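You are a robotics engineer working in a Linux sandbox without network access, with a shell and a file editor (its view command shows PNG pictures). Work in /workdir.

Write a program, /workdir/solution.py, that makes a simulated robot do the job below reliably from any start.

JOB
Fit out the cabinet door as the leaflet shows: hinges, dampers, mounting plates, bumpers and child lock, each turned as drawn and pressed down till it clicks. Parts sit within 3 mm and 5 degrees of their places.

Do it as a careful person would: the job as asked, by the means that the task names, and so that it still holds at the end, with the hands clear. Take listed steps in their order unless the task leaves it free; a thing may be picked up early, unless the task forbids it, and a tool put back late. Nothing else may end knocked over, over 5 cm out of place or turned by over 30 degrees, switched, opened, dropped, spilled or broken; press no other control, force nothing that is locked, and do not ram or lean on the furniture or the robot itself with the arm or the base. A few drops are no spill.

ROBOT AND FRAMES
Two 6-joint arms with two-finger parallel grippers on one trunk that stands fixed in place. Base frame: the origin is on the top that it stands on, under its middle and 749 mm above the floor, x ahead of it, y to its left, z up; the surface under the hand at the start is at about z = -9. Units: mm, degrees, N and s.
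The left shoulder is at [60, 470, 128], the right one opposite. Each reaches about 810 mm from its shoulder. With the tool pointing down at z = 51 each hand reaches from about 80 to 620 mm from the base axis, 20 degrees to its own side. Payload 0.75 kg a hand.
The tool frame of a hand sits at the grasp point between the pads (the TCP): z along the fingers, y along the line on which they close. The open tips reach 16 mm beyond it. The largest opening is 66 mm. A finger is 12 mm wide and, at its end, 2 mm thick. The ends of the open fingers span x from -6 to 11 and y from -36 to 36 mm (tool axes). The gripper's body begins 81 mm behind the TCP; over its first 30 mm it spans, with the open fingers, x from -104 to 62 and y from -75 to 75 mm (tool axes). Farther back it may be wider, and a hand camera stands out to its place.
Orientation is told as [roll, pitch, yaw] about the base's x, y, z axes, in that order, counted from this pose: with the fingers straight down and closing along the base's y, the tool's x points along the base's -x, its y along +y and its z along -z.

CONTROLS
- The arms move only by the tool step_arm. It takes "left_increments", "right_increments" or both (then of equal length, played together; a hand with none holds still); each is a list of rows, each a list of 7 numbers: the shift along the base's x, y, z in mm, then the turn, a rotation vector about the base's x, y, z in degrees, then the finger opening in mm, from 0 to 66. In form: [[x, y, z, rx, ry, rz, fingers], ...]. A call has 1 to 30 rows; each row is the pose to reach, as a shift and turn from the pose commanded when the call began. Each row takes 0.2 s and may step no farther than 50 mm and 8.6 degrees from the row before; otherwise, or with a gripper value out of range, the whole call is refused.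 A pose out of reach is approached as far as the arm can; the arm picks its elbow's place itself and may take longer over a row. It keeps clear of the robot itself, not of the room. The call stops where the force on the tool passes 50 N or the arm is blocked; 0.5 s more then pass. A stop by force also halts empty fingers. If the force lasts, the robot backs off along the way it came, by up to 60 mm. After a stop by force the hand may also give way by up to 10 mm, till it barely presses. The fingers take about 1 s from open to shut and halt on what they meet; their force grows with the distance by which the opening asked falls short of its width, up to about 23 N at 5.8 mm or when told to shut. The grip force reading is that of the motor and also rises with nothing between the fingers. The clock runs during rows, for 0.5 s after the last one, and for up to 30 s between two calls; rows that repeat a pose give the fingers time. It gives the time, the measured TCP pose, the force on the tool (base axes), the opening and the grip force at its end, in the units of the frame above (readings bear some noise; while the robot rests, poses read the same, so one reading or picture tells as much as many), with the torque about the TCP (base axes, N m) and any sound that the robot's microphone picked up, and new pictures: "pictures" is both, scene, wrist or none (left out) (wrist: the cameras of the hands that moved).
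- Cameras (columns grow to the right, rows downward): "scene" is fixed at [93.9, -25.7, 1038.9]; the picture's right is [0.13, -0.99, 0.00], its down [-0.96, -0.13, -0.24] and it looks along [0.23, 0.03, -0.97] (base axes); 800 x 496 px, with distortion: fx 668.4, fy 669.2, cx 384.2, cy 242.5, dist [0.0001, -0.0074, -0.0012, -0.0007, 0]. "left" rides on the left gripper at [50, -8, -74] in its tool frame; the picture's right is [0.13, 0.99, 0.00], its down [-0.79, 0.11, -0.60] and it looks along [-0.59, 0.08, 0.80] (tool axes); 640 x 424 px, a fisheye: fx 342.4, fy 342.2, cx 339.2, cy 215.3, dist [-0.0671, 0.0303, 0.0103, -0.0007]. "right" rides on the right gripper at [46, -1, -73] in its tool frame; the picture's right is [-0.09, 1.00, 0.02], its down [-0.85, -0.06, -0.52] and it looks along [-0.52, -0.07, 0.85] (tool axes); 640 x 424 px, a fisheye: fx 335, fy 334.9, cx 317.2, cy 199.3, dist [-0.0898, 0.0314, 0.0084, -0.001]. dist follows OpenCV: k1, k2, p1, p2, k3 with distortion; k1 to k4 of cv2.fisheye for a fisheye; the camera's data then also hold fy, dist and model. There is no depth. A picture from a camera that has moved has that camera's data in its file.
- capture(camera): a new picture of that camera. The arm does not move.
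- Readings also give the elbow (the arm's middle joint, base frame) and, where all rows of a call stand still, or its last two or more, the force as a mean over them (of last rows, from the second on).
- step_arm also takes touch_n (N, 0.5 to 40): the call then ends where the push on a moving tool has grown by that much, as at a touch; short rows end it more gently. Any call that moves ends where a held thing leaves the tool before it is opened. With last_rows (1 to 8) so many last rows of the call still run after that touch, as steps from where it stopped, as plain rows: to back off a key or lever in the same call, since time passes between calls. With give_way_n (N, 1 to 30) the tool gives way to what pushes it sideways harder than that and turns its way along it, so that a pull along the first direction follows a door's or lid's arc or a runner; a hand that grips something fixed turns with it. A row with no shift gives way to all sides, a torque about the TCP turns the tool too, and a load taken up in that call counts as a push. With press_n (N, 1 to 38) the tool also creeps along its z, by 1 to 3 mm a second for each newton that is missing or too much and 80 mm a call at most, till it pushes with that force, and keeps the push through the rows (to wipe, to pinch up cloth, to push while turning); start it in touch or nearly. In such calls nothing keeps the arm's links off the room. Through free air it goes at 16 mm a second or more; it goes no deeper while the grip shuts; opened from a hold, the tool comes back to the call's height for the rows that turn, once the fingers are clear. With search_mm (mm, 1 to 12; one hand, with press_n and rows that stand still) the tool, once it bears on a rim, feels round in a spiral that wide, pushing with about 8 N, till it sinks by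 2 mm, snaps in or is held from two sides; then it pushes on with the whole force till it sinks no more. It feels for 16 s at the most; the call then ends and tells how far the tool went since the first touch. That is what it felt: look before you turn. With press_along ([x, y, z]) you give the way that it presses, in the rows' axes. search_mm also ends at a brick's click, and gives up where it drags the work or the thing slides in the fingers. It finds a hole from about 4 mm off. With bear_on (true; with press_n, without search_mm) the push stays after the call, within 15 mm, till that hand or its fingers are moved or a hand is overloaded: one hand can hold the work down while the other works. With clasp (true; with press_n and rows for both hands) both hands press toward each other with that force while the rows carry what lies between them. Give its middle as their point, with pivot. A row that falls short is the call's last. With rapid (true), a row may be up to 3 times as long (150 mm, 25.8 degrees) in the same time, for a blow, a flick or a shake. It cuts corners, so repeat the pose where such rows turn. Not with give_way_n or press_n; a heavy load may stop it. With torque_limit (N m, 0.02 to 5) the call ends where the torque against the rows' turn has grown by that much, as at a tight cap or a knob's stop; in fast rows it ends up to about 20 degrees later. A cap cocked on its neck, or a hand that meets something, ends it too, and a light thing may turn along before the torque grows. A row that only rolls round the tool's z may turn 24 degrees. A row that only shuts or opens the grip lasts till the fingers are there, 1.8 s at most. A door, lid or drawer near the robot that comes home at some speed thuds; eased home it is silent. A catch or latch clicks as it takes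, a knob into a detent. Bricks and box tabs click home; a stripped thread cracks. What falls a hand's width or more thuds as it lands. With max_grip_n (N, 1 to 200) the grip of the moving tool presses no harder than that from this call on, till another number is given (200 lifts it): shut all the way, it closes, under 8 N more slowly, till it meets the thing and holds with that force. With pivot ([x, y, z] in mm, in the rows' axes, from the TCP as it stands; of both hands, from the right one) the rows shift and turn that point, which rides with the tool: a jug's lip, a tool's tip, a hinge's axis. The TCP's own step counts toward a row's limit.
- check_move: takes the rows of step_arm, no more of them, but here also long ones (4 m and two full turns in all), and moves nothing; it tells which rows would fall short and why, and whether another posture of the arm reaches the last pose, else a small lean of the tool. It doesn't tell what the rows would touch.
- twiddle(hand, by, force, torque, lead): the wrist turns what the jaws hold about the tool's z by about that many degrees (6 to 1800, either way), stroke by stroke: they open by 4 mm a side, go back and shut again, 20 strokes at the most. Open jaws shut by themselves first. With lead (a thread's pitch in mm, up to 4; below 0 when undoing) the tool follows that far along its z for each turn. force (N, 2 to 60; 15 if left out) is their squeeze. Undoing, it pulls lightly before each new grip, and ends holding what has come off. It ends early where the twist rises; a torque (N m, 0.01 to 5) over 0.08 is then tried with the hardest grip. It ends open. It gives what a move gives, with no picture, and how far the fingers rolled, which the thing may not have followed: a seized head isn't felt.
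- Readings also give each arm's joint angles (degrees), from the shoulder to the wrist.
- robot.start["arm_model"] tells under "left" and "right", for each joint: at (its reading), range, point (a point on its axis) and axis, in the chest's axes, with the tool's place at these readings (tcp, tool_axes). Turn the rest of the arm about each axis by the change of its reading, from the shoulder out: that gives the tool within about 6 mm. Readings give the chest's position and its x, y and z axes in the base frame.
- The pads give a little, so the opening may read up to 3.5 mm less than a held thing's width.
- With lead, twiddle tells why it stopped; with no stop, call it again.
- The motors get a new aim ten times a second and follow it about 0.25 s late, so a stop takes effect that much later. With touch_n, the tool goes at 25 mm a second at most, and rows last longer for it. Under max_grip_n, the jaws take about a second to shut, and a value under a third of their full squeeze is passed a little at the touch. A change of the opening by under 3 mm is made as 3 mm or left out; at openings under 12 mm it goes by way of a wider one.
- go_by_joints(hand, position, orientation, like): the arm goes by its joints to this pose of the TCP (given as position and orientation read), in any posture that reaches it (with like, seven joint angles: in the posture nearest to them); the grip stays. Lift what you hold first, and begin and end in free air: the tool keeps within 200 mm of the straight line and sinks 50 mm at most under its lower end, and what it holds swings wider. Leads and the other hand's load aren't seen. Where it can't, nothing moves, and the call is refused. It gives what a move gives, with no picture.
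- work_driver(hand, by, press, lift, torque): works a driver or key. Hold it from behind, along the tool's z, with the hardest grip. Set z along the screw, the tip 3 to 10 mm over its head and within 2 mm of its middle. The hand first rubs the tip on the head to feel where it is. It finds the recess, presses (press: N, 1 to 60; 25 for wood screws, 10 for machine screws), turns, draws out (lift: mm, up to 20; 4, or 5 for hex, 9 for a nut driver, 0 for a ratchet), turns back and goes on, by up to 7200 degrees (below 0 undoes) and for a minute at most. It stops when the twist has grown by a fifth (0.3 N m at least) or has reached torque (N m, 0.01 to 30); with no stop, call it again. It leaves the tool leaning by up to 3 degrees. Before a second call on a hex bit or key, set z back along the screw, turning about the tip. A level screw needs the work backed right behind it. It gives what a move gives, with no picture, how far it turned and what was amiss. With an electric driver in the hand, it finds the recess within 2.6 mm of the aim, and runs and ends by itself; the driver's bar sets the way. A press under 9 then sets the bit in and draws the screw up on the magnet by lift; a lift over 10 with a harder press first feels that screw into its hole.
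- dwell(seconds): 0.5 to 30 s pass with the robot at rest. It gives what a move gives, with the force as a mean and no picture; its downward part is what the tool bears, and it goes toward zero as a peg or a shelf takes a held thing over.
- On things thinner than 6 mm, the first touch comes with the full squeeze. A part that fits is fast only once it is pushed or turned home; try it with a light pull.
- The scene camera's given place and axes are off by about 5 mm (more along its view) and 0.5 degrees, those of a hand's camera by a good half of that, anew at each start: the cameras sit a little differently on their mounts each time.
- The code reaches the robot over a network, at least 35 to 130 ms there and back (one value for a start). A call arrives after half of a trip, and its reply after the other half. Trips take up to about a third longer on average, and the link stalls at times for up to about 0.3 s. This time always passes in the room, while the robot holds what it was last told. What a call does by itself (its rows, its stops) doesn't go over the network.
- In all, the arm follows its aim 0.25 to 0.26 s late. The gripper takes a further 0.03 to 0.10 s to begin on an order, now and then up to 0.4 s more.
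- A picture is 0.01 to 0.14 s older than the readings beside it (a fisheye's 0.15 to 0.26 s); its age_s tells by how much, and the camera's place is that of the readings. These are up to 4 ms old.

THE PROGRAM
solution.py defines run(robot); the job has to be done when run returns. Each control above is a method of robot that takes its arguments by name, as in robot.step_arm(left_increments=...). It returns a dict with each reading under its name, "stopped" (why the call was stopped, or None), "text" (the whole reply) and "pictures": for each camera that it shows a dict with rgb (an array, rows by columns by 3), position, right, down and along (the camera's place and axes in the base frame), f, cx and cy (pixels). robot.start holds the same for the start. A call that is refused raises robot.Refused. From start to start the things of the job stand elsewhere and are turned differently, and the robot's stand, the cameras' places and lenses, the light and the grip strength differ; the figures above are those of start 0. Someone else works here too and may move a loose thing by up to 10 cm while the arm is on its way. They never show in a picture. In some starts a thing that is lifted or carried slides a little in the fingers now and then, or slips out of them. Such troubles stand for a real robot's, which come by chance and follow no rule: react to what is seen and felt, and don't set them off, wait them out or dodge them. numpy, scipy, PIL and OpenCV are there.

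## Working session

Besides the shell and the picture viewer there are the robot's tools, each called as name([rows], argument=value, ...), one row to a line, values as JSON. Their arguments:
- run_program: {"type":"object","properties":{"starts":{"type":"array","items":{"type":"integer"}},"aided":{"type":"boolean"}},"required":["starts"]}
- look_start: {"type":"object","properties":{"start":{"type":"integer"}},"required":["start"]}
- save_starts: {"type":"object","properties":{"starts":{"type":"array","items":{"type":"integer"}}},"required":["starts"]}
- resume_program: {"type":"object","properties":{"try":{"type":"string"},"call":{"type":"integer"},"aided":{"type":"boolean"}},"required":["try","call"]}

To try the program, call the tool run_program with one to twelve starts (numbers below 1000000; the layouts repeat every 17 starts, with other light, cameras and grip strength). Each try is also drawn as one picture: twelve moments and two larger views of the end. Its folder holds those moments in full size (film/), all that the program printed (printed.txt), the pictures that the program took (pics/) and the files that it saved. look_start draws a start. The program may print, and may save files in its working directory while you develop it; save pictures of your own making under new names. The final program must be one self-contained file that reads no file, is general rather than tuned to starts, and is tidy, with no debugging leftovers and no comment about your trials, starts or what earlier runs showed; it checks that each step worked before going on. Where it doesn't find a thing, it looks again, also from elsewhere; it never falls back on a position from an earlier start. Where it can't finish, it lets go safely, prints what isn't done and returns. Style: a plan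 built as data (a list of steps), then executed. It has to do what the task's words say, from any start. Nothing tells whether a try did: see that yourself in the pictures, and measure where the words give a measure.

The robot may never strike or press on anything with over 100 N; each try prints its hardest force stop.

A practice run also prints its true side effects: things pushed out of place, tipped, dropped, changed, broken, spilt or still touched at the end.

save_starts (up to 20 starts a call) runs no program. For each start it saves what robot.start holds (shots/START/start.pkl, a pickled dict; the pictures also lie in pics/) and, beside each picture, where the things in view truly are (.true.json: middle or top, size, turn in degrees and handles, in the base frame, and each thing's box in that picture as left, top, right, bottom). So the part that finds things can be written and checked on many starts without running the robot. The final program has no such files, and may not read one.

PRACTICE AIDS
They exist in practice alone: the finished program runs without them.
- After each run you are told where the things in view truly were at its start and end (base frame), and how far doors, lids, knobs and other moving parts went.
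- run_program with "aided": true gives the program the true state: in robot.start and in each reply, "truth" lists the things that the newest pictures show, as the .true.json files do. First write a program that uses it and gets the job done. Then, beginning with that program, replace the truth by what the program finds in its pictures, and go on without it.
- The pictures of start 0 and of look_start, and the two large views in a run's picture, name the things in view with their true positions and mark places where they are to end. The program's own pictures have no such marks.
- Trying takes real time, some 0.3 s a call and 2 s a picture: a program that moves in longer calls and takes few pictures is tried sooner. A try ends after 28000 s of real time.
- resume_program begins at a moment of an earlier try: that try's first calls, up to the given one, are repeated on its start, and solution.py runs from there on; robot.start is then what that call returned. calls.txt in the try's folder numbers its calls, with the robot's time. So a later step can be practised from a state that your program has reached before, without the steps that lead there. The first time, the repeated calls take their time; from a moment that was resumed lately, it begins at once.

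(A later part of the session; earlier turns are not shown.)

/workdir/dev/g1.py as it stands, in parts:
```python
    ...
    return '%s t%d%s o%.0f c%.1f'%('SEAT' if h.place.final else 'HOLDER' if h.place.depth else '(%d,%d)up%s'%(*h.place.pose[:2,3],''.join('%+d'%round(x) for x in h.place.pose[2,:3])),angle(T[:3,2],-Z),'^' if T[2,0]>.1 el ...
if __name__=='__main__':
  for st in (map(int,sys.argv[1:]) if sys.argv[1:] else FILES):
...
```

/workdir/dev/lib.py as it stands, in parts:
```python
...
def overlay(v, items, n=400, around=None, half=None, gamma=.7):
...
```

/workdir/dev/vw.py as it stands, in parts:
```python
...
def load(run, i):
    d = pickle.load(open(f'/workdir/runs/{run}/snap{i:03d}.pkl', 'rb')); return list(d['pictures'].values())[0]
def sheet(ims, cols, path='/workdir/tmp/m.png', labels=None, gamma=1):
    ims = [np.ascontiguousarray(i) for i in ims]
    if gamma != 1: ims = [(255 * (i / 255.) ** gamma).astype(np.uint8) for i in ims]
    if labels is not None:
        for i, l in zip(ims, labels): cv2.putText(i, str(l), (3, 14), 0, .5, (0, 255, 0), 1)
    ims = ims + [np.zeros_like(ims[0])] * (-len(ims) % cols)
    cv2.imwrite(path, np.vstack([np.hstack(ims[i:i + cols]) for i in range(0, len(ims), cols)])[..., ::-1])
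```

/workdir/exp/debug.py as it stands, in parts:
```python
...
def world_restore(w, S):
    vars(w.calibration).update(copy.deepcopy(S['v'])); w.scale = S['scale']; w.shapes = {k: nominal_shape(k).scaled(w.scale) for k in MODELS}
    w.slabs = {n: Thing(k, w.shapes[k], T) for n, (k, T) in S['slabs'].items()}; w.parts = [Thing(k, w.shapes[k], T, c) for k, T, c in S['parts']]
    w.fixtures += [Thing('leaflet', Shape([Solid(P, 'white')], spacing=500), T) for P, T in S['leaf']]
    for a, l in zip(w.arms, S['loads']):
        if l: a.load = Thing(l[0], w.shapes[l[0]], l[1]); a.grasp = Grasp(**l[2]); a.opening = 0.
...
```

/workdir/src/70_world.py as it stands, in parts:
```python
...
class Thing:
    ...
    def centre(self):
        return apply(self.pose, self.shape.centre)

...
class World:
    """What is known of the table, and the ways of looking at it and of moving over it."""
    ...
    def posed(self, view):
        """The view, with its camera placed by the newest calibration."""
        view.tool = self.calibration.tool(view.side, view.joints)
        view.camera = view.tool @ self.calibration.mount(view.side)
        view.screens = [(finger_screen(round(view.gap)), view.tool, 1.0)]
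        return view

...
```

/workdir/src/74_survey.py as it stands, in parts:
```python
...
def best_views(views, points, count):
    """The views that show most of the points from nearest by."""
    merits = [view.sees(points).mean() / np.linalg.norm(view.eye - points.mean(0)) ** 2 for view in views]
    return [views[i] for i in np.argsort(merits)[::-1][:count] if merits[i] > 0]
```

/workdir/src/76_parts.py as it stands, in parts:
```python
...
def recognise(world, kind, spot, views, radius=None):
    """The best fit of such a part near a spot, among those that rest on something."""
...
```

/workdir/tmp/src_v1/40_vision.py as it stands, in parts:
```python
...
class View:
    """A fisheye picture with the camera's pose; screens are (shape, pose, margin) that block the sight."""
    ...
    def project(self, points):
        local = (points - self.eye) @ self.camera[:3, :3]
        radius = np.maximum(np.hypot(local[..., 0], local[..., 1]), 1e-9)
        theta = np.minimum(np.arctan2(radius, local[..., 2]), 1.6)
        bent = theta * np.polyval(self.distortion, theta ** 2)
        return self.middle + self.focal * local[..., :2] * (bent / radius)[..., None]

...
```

```bash
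cd /workdir && cat dev/lib.py dev/off.py dev/ed.py; ls dev
```

```text
import glob, pickle, json, time, sys
for _f in sorted(glob.glob('/workdir/src/*.py')):
    exec(compile(open(_f).read(), _f, 'exec'))
from vw import sheet
np.set_printoptions(precision=2, suppress=True, linewidth=170)
def snap(run, i): return pickle.load(open(f'/workdir/runs/{run}/snap{i:03d}.pkl', 'rb'))
def campose(c): 
    return pose(Rotation.from_matrix(np.array([c['right'], c['down'], c['along']]).T).as_matrix(), c['position'])
def ortho(v, T, x, y, res=2):
    U, V = np.meshgrid(np.arange(x[0], x[1], 1 / res), np.arange(y[1], y[0], -1 / res))
    uv = v.project(apply(T, np.stack([U, V, 0 * U], -1))).astype(np.float32)
    return cv2.remap(v.rgb, uv, None, cv2.INTER_CUBIC)
def overlay(v, items, n=400, around=None, half=None, gamma=.7):
    P = []
    for sh, T in items:
        idx, pts, c = sh.outline(apply(inverse(T), v.eye)); W = apply(T, pts); P.append(v.project(W[v.sees(W)]))
    if around is None:
        A = v.project(apply(items[0][1], items[0][0].corners))
        around = (A.min(0) + A.max(0)) / 2; half = half or (A.max(0) - A.min(0)).max() * .62
    k = n / (2 * half); M = np.array([[k, 0, n / 2 - k * around[0]], [0, k, n / 2 - k * around[1]]])
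    im = cv2.warpAffine(v.rgb, M, (n, n), flags=cv2.INTER_CUBIC); im = (255 * (im / 255.) ** gamma).astype(np.uint8)
    for p, col in zip(P, [(0, 255, 0), (0, 200, 255), (255, 255, 0), (255, 0, 255)] * 9):
        for q in p @ M[:, :2].T + M[:, 2]: cv2.circle(im, tuple(int(a) for a in (q * 16).round()), 8, col, -1, cv2.LINE_AA, 4)
    return im
def full(v, items, n=640): return overlay(v, items, n, (320, 212), 320)[int(n * 108 / 640):int(n * 532 / 640)]
def toolpose(st, h): return pose(Rotation.from_euler('xyz', st[h + '_orientation'], degrees=True).as_matrix() @ np.diag([-1., 1, -1]), st[h + '_position'])
def grid(im, x, y, res, step=10):
    for a in range(int(np.ceil(x[0] / step)) * step, x[1], step): cv2.line(im, (int((a - x[0]) * res), 0), (int((a - x[0]) * res), 9999), (0, 255, 0) if a == 0 else (90, 140, 90), 1)
    for a in range(int(np.ceil(y[0] / step)) * step, y[1], step): cv2.line(im, (0, int((y[1] - a) * res)), (9999, int((y[1] - a) * res)), (0, 255, 0) if a == 0 else (90, 140, 90), 1)
    return im
from lib import *
exec(open('/workdir/exp/common.py').read())
np.set_printoptions(precision=2, suppress=True, linewidth=170)
class Fake: pass
def replay_world(D):
    r=Fake(); r.start=D['start']; w=World(r); w.travel=lambda *a,**k:None
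    return w
def replay_cal(D):
    w=replay_world(D); V={}
    for a in w.arms:
        it=iter(D['cal'][a.side]); w.look=lambda arm:w.posed(unpack(next(it)))
        V[a.side]=calibrate(w,a)
    return w,V
def report(w,D):
    c=w.calibration; E=np.array([c._error(x)@x.information@c._error(x) for x in c.sightings]); t=[t for t in D['truth'] if 'bored' in t['name']][0]
    print(E.round().astype(int),'scale %.4f/%.4f'%(c['scale'][0],sum(t['size'][:2])/530),'table',c['table'],t['foot_top_z'][0],c[w.name_of(w.door)]-(t['centre'][:2]+[t['yaw']]))
FILES={int(f.split('start')[1].split('/')[0]):f for f in sorted(glob.glob('/workdir/runs/01[234]_start*/data.pkl'))}
def load(st):
    D=pickle.load(open(FILES[st],'rb')); w=replay_world(D); cal_restore(w,pickle.load(open(f"/workdir/tmp/cal_{start_key(D['start'])}.pkl",'rb'))[0])
    td=[t for t in D['truth'] if 'bored' in t['name']][0]; w.fix=w.door.pose@inverse(pose(turn(Z,td['yaw']),td['centre'][:2]+[td['foot_top_z'][0]]))
    V={h:[w.posed(unpack(d)) for d in D['over'][h]] for h in SIDES}
    return D,w,V
def load2(st):
    D=pickle.load(open(FILES[st],'rb')); w=replay_world(D); S,LP,LS=pickle.load(open(f"/workdir/tmp/cal2_{st}.pkl",'rb')); cal_restore(w,S)
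    w.fixtures.append(Thing('leaflet',Shape([Solid(LS,'white')],spacing=500),LP))
    td=[t for t in D['truth'] if 'bored' in t['name']][0]
    A=[np.array(td['centre'][:2])]; B=[w.door.pose[:2,3]]
    for t in D['truth']:
        if 'board' in t['name']: A.append(np.array(t['centre'][:2])); B.append(min((s.pose[:2,3] for s in w.slabs.values()),key=lambda p:np.linalg.norm(p-A[-1])))
    A=np.array(A)@[1,1j];B=np.array(B)@[1,1j]; r=((B-B.mean())*(A-A.mean()).conj()).sum(); r/=abs(r); d=B.mean()-r*A.mean()
    w.fix=pose(turn(Z,np.degrees(np.angle(r))),(d.real,d.imag,w.table-td['foot_top_z'][0]))
    return D,w,[w.posed(unpack(d)) for h in SIDES for d in D['over'][h]]
def layout(st):
    L=pickle.load(open('/workdir/tmp/layouts.pkl','rb'))[st]; w=replay_world(L); cal_restore(w,L['S'])
    w.fixtures.append(Thing('leaflet',Shape([Solid(L['LS'],'white')],spacing=500),L['LP']))
    w.parts=[Thing(k,w.shapes[k],T) for k,T in L['parts']]
    return w
def edit(p, *pairs):
    p='/workdir/src/'+p if '/' not in p else p
    s=open(p).read()
    for a,b in pairs:
        assert a in s, (p,a)
        s=s.replace(a,b,1)
    open(p,'w').write(s)
def between(p, a, b, new):
    p='/workdir/src/'+p if '/' not in p else p
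    s=open(p).read(); i=s.index(a); j=s.index(b,i) if b else len(s)
    open(p,'w').write(s[:i]+new+s[j:])
b1.py
b2.py
b3.py
b4.py
b5.py
base0.py
c1.py
ed.py
f1.py
f2.py
f3.py
f4.py
g1.py
g2.py
g3.py
k1.py
k2.py
l1.py
l2.py
l3.py
l4.py
l5.py
lib.py
mkcal.py
off.py
p2.py
parts.py
pfit.py
plot.py
r1.py
t1.py
t2.py
t3.py
t4.py
t5.py
t6.py
t7.py
t8.py
t9.py
tab.py
v1.py
v2.py
v3.py
v4.py
v5.py
v6.py
vw.py
```

```bash
cd /workdir && sed 's/{[dlr] [0-9][^}<:]*}//' runs/018_start104/printed.txt | cut -c1-200 | sed -n '136,235p'
```

```text
1410  971   at [-0.3 -0.1  0.2  0.3 -0.1 -0. ] [-0.4 -2.2  3.2] 
1411  972   shut [-0.1  0.1  0.3  0.3 -0.1  0.1] [-1.  -1.   2.7] gap 23.4/24.2 
1415  975 load 0.54/19 #0 [ 0.3  0.2  0.  -0.5 -0.8  1. ] gap 23.4 
1415  975 release L24  > (266,-39)up+0+1+0 t10^ o7 c0.2 | R24 t39^ o7 c0.7 > (271,-40)up+0+0+1 t50v o7 c1.6 | R24 t9^ o7 c0.2 > SEAT t9^ o7 c0.3 
1423  981 load 0.58/24 #0 [ 0.  -0.1  0.   0.6 -0.5 -0.1] gap 23.4 
1431  988   down [ 1.6 -0.4  0.5] [ 0.5 -1.1  8.2] clicks 0 
1467 1006 examine [274. -42.  18.] damper 4 0.58/66 up [ 0.  1. -0.] off [-0.1 -0.5 -0.5  1.3  0.3  1.2] 
1467 1006 plan R24 (268,-39)up+0+1+0 t51^ o7 c3.1 > SEAT t40v o7 c2.3 
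1479 1014 pick 0.63/28 [ 0.6  0.2  0.  -0.  -0.  -0.2] 
1487 1021   at [-1.2 -1.   0.5  0.3  0.2  0.1] [-0.2 -0.4  2.8] 
1488 1022   shut [-1.5 -1.1  0.6  0.3  0.1  0.1] [0.5 0.7 2.8] gap 23.0/24.2 
1492 1025 load 0.55/22 #0 [ 0.3  0.1 -0.  -0.1 -0.6  0.8] gap 23.0 
1492 1025 release R24  > SEAT t39v o7 c2.2 
1502 1031 load 0.14/-23 #0 [-0.5  0.   0.  -0.1  0.8  0.2] gap 23.0 
1502 1031 TROUBLE the damper has slid in the fingers 
1504 1033 load 0.13/-24 #0 [-0.4  0.5  0.  -1.8 -5.1 -0.6] gap 23.0 
1504 1033 release R~24  > (273,-42)up+0+0+1 t39v o7 c1.1 | R24 t9^ o7 c0.2 > SEAT t9^ o7 c0.3 
1513 1040 load 0.55/22 #0 [-0.  -0.2 -0.   0.8  0.1  0. ] gap 23.0 
1520 1047   down [0.5 0.9 0.5] [-1.5 -0.9  7.6] clicks 0 
1544 1062 examine [273. -41.  21.] damper 4 0.57/55 up [-0.  0.  1.] off [-0.7 -0.4 -0.1  0.6  1.3  0.6] 
1544 1062 plan R24 (274,-41)up+0+0+1 t10^ o7 c0.2 > SEAT t9^ o7 c0.3 
1557 1068 pick 0.67/24 [-0.1  0.  -0.   0.1 -0.1  0. ] 
1564 1075   at [ 0.5  0.5  0.4 -0.   0.   0. ] [1.6 0.6 2.4] 
1566 1076   shut [ 0.5 -0.   1.   0.3  0.1  0. ] [-0.7 -3.2  2. ] gap 23.0/24.2 
1569 1079 load 0.57/19 #0 [ 0.1 -0.1  0.1 -0.1  1.   0.2] gap 23.0 
1569 1079 release R24  > SEAT t9^ o7 c0.3 
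1577 1086 load 0.47/10 #4 [ -6.3  -0.   -0.1   0.1 -29.7   1. ] gap 23.0 
1577 1086 TROUBLE the damper has slid in the fingers 
1579 1088 load 0.48/10 #0 [-0.3  0.  -0.1 -0.  -1.5  0.3] gap 23.0 
1579 1088 release R24  > SEAT t40^ o7 c1.9 
1589 1096 load 0.44/8 #5 [  2.6  -0.1  -0.2  -0.5 -18.2  -0.3] gap 23.0 
1589 1096 TROUBLE the damper has slid in the fingers 
1590 1098 load 0.45/9 #0 [ 0.   0.1 -0.1 -0.1  0.1 -0.1] gap 23.0 
1590 1098 release R24  > (277,-45)up+0-1+0 t14v o7 c0.3 | L24 t32v o7 c0.9 > SEAT t39^ o7 c0.8 
1600 1104 load 0.43/7 #8 [2.  0.2 0.3 0.1 1.7 0.4] gap 23.0 
1604 1108   down [-0.4  1.1  6. ] [0.5 2.  9.4] clicks 0 
1625 1123 examine [272. -41.  22.] damper 4 0.37/5 up [-0.2  1.  -0. ] off [ -2.4   5.8  -4.9 161.9  17.9   7.4] 
1625 1123 TROUBLE the damper is not where it was 
1734 1207 lacking [] 
1762 1221 examine [284. -51.  18.] damper 4 0.55/58 up [ 0.  1. -0.] off [ 0.2  0.  -0.2  0.3 -0.7  0.2] 
1762 1221 plan R24 (278,-47)up+0+1+0 t50^ o7 c1.2 > SEAT t40v o7 c2.3 
1779 1229 pick 0.61/26 [ 0.4  0.3  0.  -0.  -0.1  0.6] 
1786 1236   at [ 0.5 -0.5  0.4  0.1 -0.   0.2] [-4.9 -5.7  0.6] 
1788 1237   shut [ 0.3 -0.1  0.4  0.  -0.   0.2] [-4.7 -5.   0.9] gap 23.0/24.2 
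1791 1240 load 0.57/23 #0 [-0.   0.1 -0.  -0.   0.1  0.6] gap 23.0 
1791 1240 release R24  > SEAT t40v o7 c2.3 
1803 1247 load 0.14/-19 #8 [ 4.9 -0.2 -0.2 -0.2 15.8  1.7] gap 23.0 
1803 1247 TROUBLE the damper has slid in the fingers 
1804 1249 load 0.17/-16 #8 [ 5.1  0.4 -0.2 -4.9 15.6  1.8] gap 23.0 
1804 1249 release R~24  > (273,-42)up+0+0+1 t40v o7 c1.1 | R24 t9^ o7 c0.2 > SEAT t9^ o7 c0.3 
1812 1255 load 0.54/20 #0 [-0.1 -0.5 -0.   2.6 -0.5  1.5] gap 23.0 
1820 1262   down [0.3 0.9 0.8] [-3.2 -2.8  9.1] clicks 0 
1845 1278 examine [272. -41.  21.] damper 4 0.59/60 up [-0.  0.  1.] off [-0.6 -0.2 -0.2  0.5  0.4  2.5] 
1845 1278 plan R24 (274,-41)up+0+0+1 t10^ o7 c0.2 > SEAT t9^ o7 c0.3 
1857 1284 pick 0.67/25 [ 0.   0.2 -0.  -0.1 -0.  -0. ] 
1865 1291   at [-0.5 -0.8 -0.5  0.  -0.   0.2] [1.  0.1 3.7] 
1866 1292   shut [-0.1 -0.4 -0.3 -0.1 -0.   0.1] [1.3 1.2 4.2] gap 23.0/24.2 
1869 1295 load 0.60/22 #0 [ 0.4  0.   0.1 -0.4  0.4 -0. ] gap 23.0 
1869 1295 release R24  > SEAT t9^ o7 c0.3 
1876 1301 load 0.50/12 #4 [ -3.2  -0.    0.1   0.  -15.1   0.5] gap 23.0 
1876 1301 TROUBLE the damper has slid in the fingers 
1878 1303 load 0.53/14 #3 [ -0.2  -0.    0.    0.1 -15.1   0.6] gap 23.0 
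1878 1303 release R24  > SEAT t39^ o7 c1.3 
1887 1310 load 0.47/10 #5 [  1.5  -0.3  -0.2  -0.6 -20.8   0.5] gap 23.0 
1887 1310 TROUBLE the damper has slid in the fingers 
1888 1312 load 0.51/14 #3 [-0.2 -0.   0.  -0.3 -6.9  0.7] gap 23.0 
1888 1312 release R24  > (277,-45)up+0-1+0 t5 o7 c0.2 | L24 t32v o7 c0.9 > SEAT t39^ o7 c0.8 
1899 1319 load 0.50/13 #0 [-0.   0.2  0.  -0.3  0.2 -0.2] gap 23.0 
1904 1324   down [-0.   0.7  3.6] [0.8 2.4 9.8] clicks 0 
1926 1340 examine [272. -41.  20.] damper 4 0.55/57 up [ 0.  1. -0.] off [ -0.6   3.   -2.9 163.3  -0.8  -1.6] 
1926 1340 plan R24 (278,-45)up+0+1+0 t50^ o7 c1.1 > SEAT t40v o7 c2.3 
1942 1348 pick 0.62/27 [ 0.4  0.1  0.  -0.  -0.1  0.1] 
1949 1355   at [ 0.7 -1.3  1.3  0.3  0.3  0.4] [-2.7 -3.   2.3] 
1951 1356   shut [ 0.3 -1.2  1.5  0.3  0.3  0.4] [-1.9 -0.7  3.5] gap 23.0/24.2 
1954 1359 load 0.56/23 #0 [ 0.3  0.1 -0.  -0.3 -0.4  0.2] gap 23.0 
1954 1359 release R24  > SEAT t39v o7 c2.2 
1967 1367 load 0.12/-24 #0 [ 0.6  0.2 -0.  -0.5  0.7  2.2] gap 23.0 
1967 1367 TROUBLE the damper has slid in the fingers 
not done: damper 1
1967 1367 ===== plate 0 
1969 1369 load 0.14/-22 #0 [ 0.6  0.3  0.  -1.8  4.6  2.4] gap 23.0 
1969 1369 release R~24  > (273,-42)up+0+0+1 t39v o7 c1.1 | R24 t0 o7 c0.2 > SEAT t0 o7 c3.5 
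1979 1376 load 0.54/21 #0 [ 0.8 -0.4  0.   2.2 -1.2  0.6] gap 23.0 
1986 1382   down [ 0.4 -0.3  1.5] [-2.3 -0.7  6.8] clicks 0 
2011 1399 examine [ 300. -340.   41.] plate 4 0.53/68 up [0. 0. 1.] off [-0.3  2.4  0.4  1.8  0.5  0.6] 
2011 1399 plan R8 (305,-339)up+0+0+1 t9^ o7 c0.2 > SEAT t9^ o7 c0.3 
2020 1406 pick 0.69/28 [ 0.1 -0.1  0.  -0.2 -0.  -0.9] 
2028 1413   at [-0.7 -0.1 -0.5  0.  -0.1  0.1] [0.8 1.4 2.4] 
2029 1414   shut [-0.2 -0.2 -0.2 -0.1 -0.1  0.1] [-2.6  0.4  1.8] gap 7.0/7.5 
2033 1417 load 0.66/19 #0 [-0.1 -0.2 -0.   0.2 -0.2  1. ] gap 7.0 
2033 1417 release R8  > SEAT t10^ o7 c0.3 
2041 1424 load 0.71/22 #0 [ 0.   0.   0.   0.2 -0.  -0.4] gap 7.0 
2041 1424   seat [ 0.   1.1  0.   0.   0.  -0.2] 
2049 1432   gauge [-0.8  0.3  0.2] sight -0.99 [-0.3  2.7 14.7] 
2056 1439   tap [0. 0.] [-0.8 -0.7 -4.3] [0.1 0.2 0.1] [-1.   1.1  3.1] 
2062 1443   down [-0.8 -0.8  1.6] [ 0.7 -1.   7. ] clicks 0 {2:30.3 2:20.3 2:9.7 2:1.6}
2089 1459 examine [ 142. -124.   62.] plate 4 0.00/0 up [0. 0. 1.] off [ -0.    6.5  26.4  -0.3  -0.1 -84.6] 
2089 1459 TROUBLE the plate is not where it was 
2196 1544 lacking [] 
2231 1557 examine [319. 313.  41.] plate 4 0.51/17 up [ 0. -0.  1.] off [-0.  -0.5  1.3 -0.3 -0.5  0.6] 
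```

```bash
cd /workdir && cat > dev/kk.py <<'EOF'
from lib import *
exec(open('/workdir/exp/debug.py').read())
class Fake: pass
def kload(f):
    D=pickle.load(open(f,'rb')); r=Fake(); r.start=D['start']; w=World(r); world_restore(w,D['world'])
    V=[]
    for d in D['views']:
        v=w.posed(View({**d,'rgb':cv2.imdecode(d['png'],1)},d['side'],d['joints'],d['gap'])); V.append(v)
    return D,w,V
def kf(run,n): return glob.glob('/workdir/runs/%s/k%04d_*.pkl'%(run,n))[0]
def kshow(run,ns,n=330,cols=4):
    ims=[]
    for i in ns:
        D,w,V=kload(kf(run,i)); sh=w.shapes[D['kind']]
        for v in V:
            items=[(sh,D['pose'])]+([(sh,D['before'])] if 'before' in D else [])
            im=overlay(v,items,n,half=None if 'spot' not in D else max(45,sh.radius*2.2)); cv2.putText(im,str(i),(3,14),0,.5,(255,0,0)); ims.append(im)
    sheet(ims,cols)
if __name__=='__main__': kshow(sys.argv[1],[int(a) for a in sys.argv[2:]])
EOF
cat dev/vw.py; export OMP_NUM_THREADS=1 OPENBLAS_NUM_THREADS=1; cd dev && python3 kk.py 018_start104 1025 1031 1079 1086 1295 1301 658 664 640
```

```text
import numpy as np, cv2, pickle
def proj(c, P):
    A = np.array([c['right'], c['down'], c['along']]); X = (np.asarray(P, float) - c['position']) @ A.T
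    r = np.hypot(X[..., 0], X[..., 1]); th = np.arctan2(r, X[..., 2]); k = c['dist']; t2 = th * th
    s = th * (1 + t2 * (k[0] + t2 * (k[1] + t2 * (k[2] + t2 * k[3])))) / np.maximum(r, 1e-9)
    return np.stack([c['cx'] + c['f'] * s * X[..., 0], c['cy'] + c['fy'] * s * X[..., 1]], -1)
def crop(c, target, half, n=300):
    d = np.array(target, float) - c['position']; D = np.linalg.norm(d); d /= D
    r = np.cross(d, [0, 0, 1.]); r /= np.linalg.norm(r); dn = np.cross(d, r)
    g = np.linspace(-half, half, n); U, V = np.meshgrid(g, g)
    uv = proj(c, np.array(target) + U[..., None] * r + V[..., None] * dn).astype(np.float32)
    return cv2.remap(c['rgb'], uv[..., 0], uv[..., 1], cv2.INTER_CUBIC)
def load(run, i):
    d = pickle.load(open(f'/workdir/runs/{run}/snap{i:03d}.pkl', 'rb')); return list(d['pictures'].values())[0]
def sheet(ims, cols, path='/workdir/tmp/m.png', labels=None, gamma=1):
    ims = [np.ascontiguousarray(i) for i in ims]
    if gamma != 1: ims = [(255 * (i / 255.) ** gamma).astype(np.uint8) for i in ims]
    if labels is not None:
        for i, l in zip(ims, labels): cv2.putText(i, str(l), (3, 14), 0, .5, (0, 255, 0), 1)
    ims = ims + [np.zeros_like(ims[0])] * (-len(ims) % cols)
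    cv2.imwrite(path, np.vstack([np.hstack(ims[i:i + cols]) for i in range(0, len(ims), cols)])[..., ::-1])
```

View /workdir/tmp/m.png

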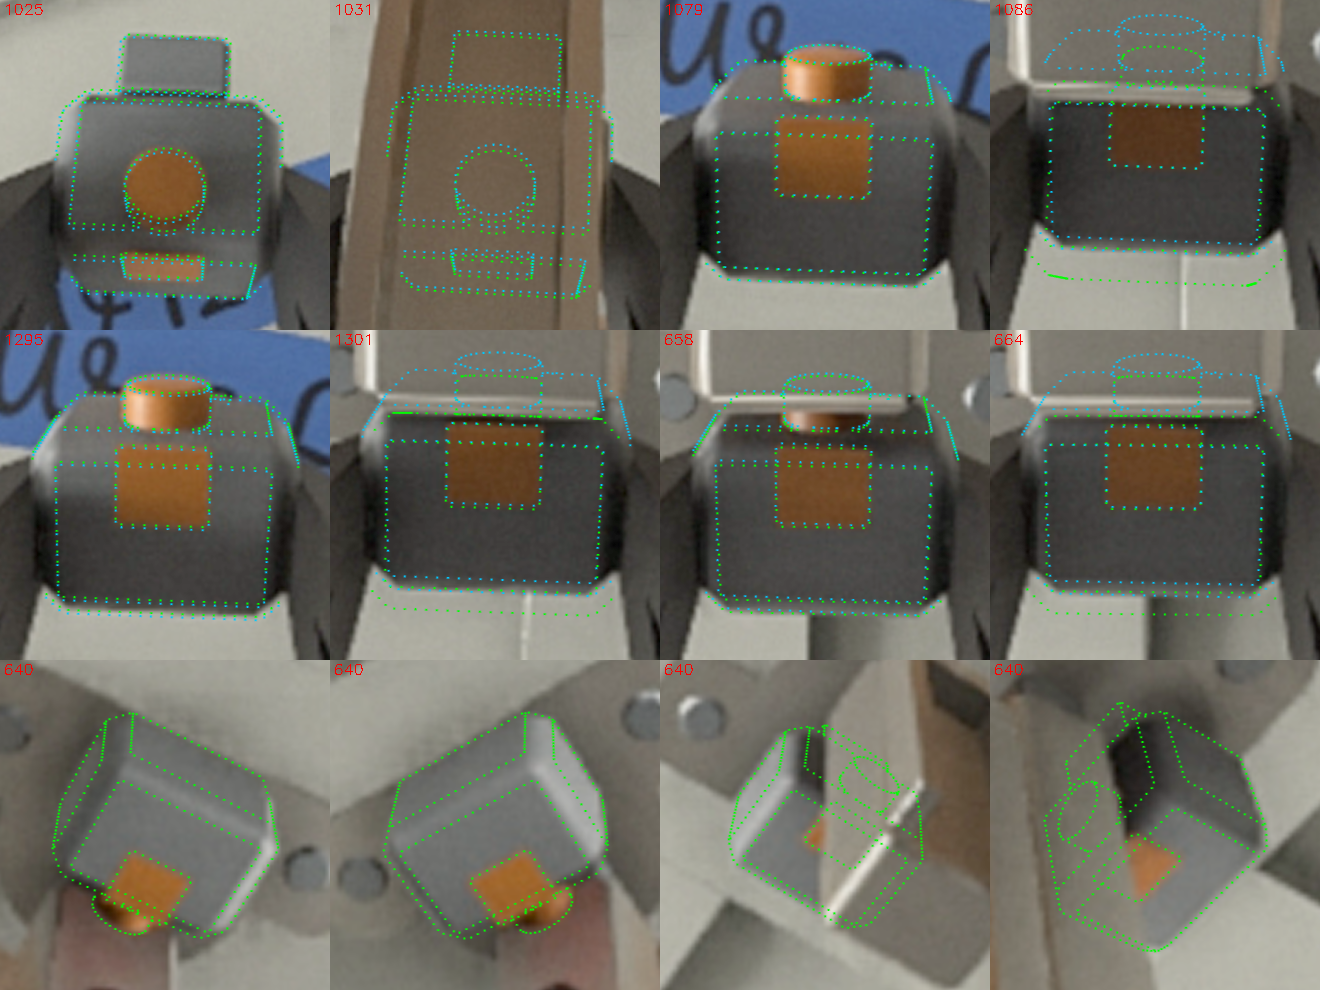

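```bash
cd /workdir/dev && export OMP_NUM_THREADS=1 OPENBLAS_NUM_THREADS=1; cat > a1.py <<'EOF'
from kk import *
D,w,V=kload(kf('018_start113',295))
for t in D['truth']: print(t['name'],t.get('centre'),t.get('size'),t.get('yaw'))
print([(p.kind,p.centre.round()) for p in w.parts])
D2,w2,V2=kload(kf('018_start113',816))
print([ (t['name'],t['centre']) for t in D2['truth'] if 'hinge' in t['name']])
c=np.array([455,295,5.])
B=best_views(V,c[None],4)
sheet([overlay(v,[(s.shape,s.pose) for s in w.things],330,v.project(c),70) for v in B]+[overlay(v,[(s.shape,s.pose) for s in w.things],330,v.project(c),120) for v in V2],4)
for VV in (V,V2):
    f=recognise(w,'hinge',c,VV); print(f.score,f.merit)
EOF
python3 a1.py
```

```text
bored cabinet door [292.0, 25.0, 2.0] [307.0, 235.0, 21.0] -92.0
cup hinge [455.0, 295.0, 22.0] [63.0, 42.0, 79.0] -56.0
cup hinge [349.0, -267.0, 44.0] [63.0, 42.0, 79.0] -107.0
hinge damper [309.0, 445.0, 2.0] [25.0, 22.0, 28.0] 18.0
hinge damper [161.0, -212.0, 2.0] [25.0, 22.0, 28.0] -109.0
mounting plate [326.0, 337.0, 42.0] [51.0, 21.0, 53.0] 93.0
mounting plate [279.0, -258.0, 42.0] [51.0, 21.0, 53.0] 85.0
door bumper [229.0, 272.0, 16.0] [14.0, 14.0, 17.0] 110.0
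door bumper [229.0, -338.0, -2.0] [14.0, 14.0, 17.0] -55.0
child lock [198.0, -264.0, 31.0] [47.0, 27.0, 51.0] -107.0
second hinge board [283.0, -247.0, 10.0] [184.0, 225.0, 37.0] -107.0
first hinge board [311.0, 313.0, 10.0] [184.0, 225.0, 37.0] -97.0
[('hinge', array([ 348., -266.,   44.])), ('plate', array([ 278., -257.,   42.])), ('plate', array([329., 337.,  42.])), ('lock', array([ 198., -263.,   31.])), ('damper', array([312., 447.,   2.])), ('damper', array([ 160., -211.,    3.])), ('bumper', array([231., 273.,  17.])), ('bumper', array([ 228., -337.,   -1.]))]
[('cup hinge', [455.0, 295.0, 22.0]), ('cup hinge', [308.0, 30.0, 56.0]), ('hinge damper', [309.0, 445.0, 2.0]), ('hinge damper', [134.0, -220.0, 3.0]), ('first hinge board', [311.0, 313.0, 10.0]), ('second hinge board', [274.0, -307.0, 10.0])]
0.0 0.0
0.0 0.0
```

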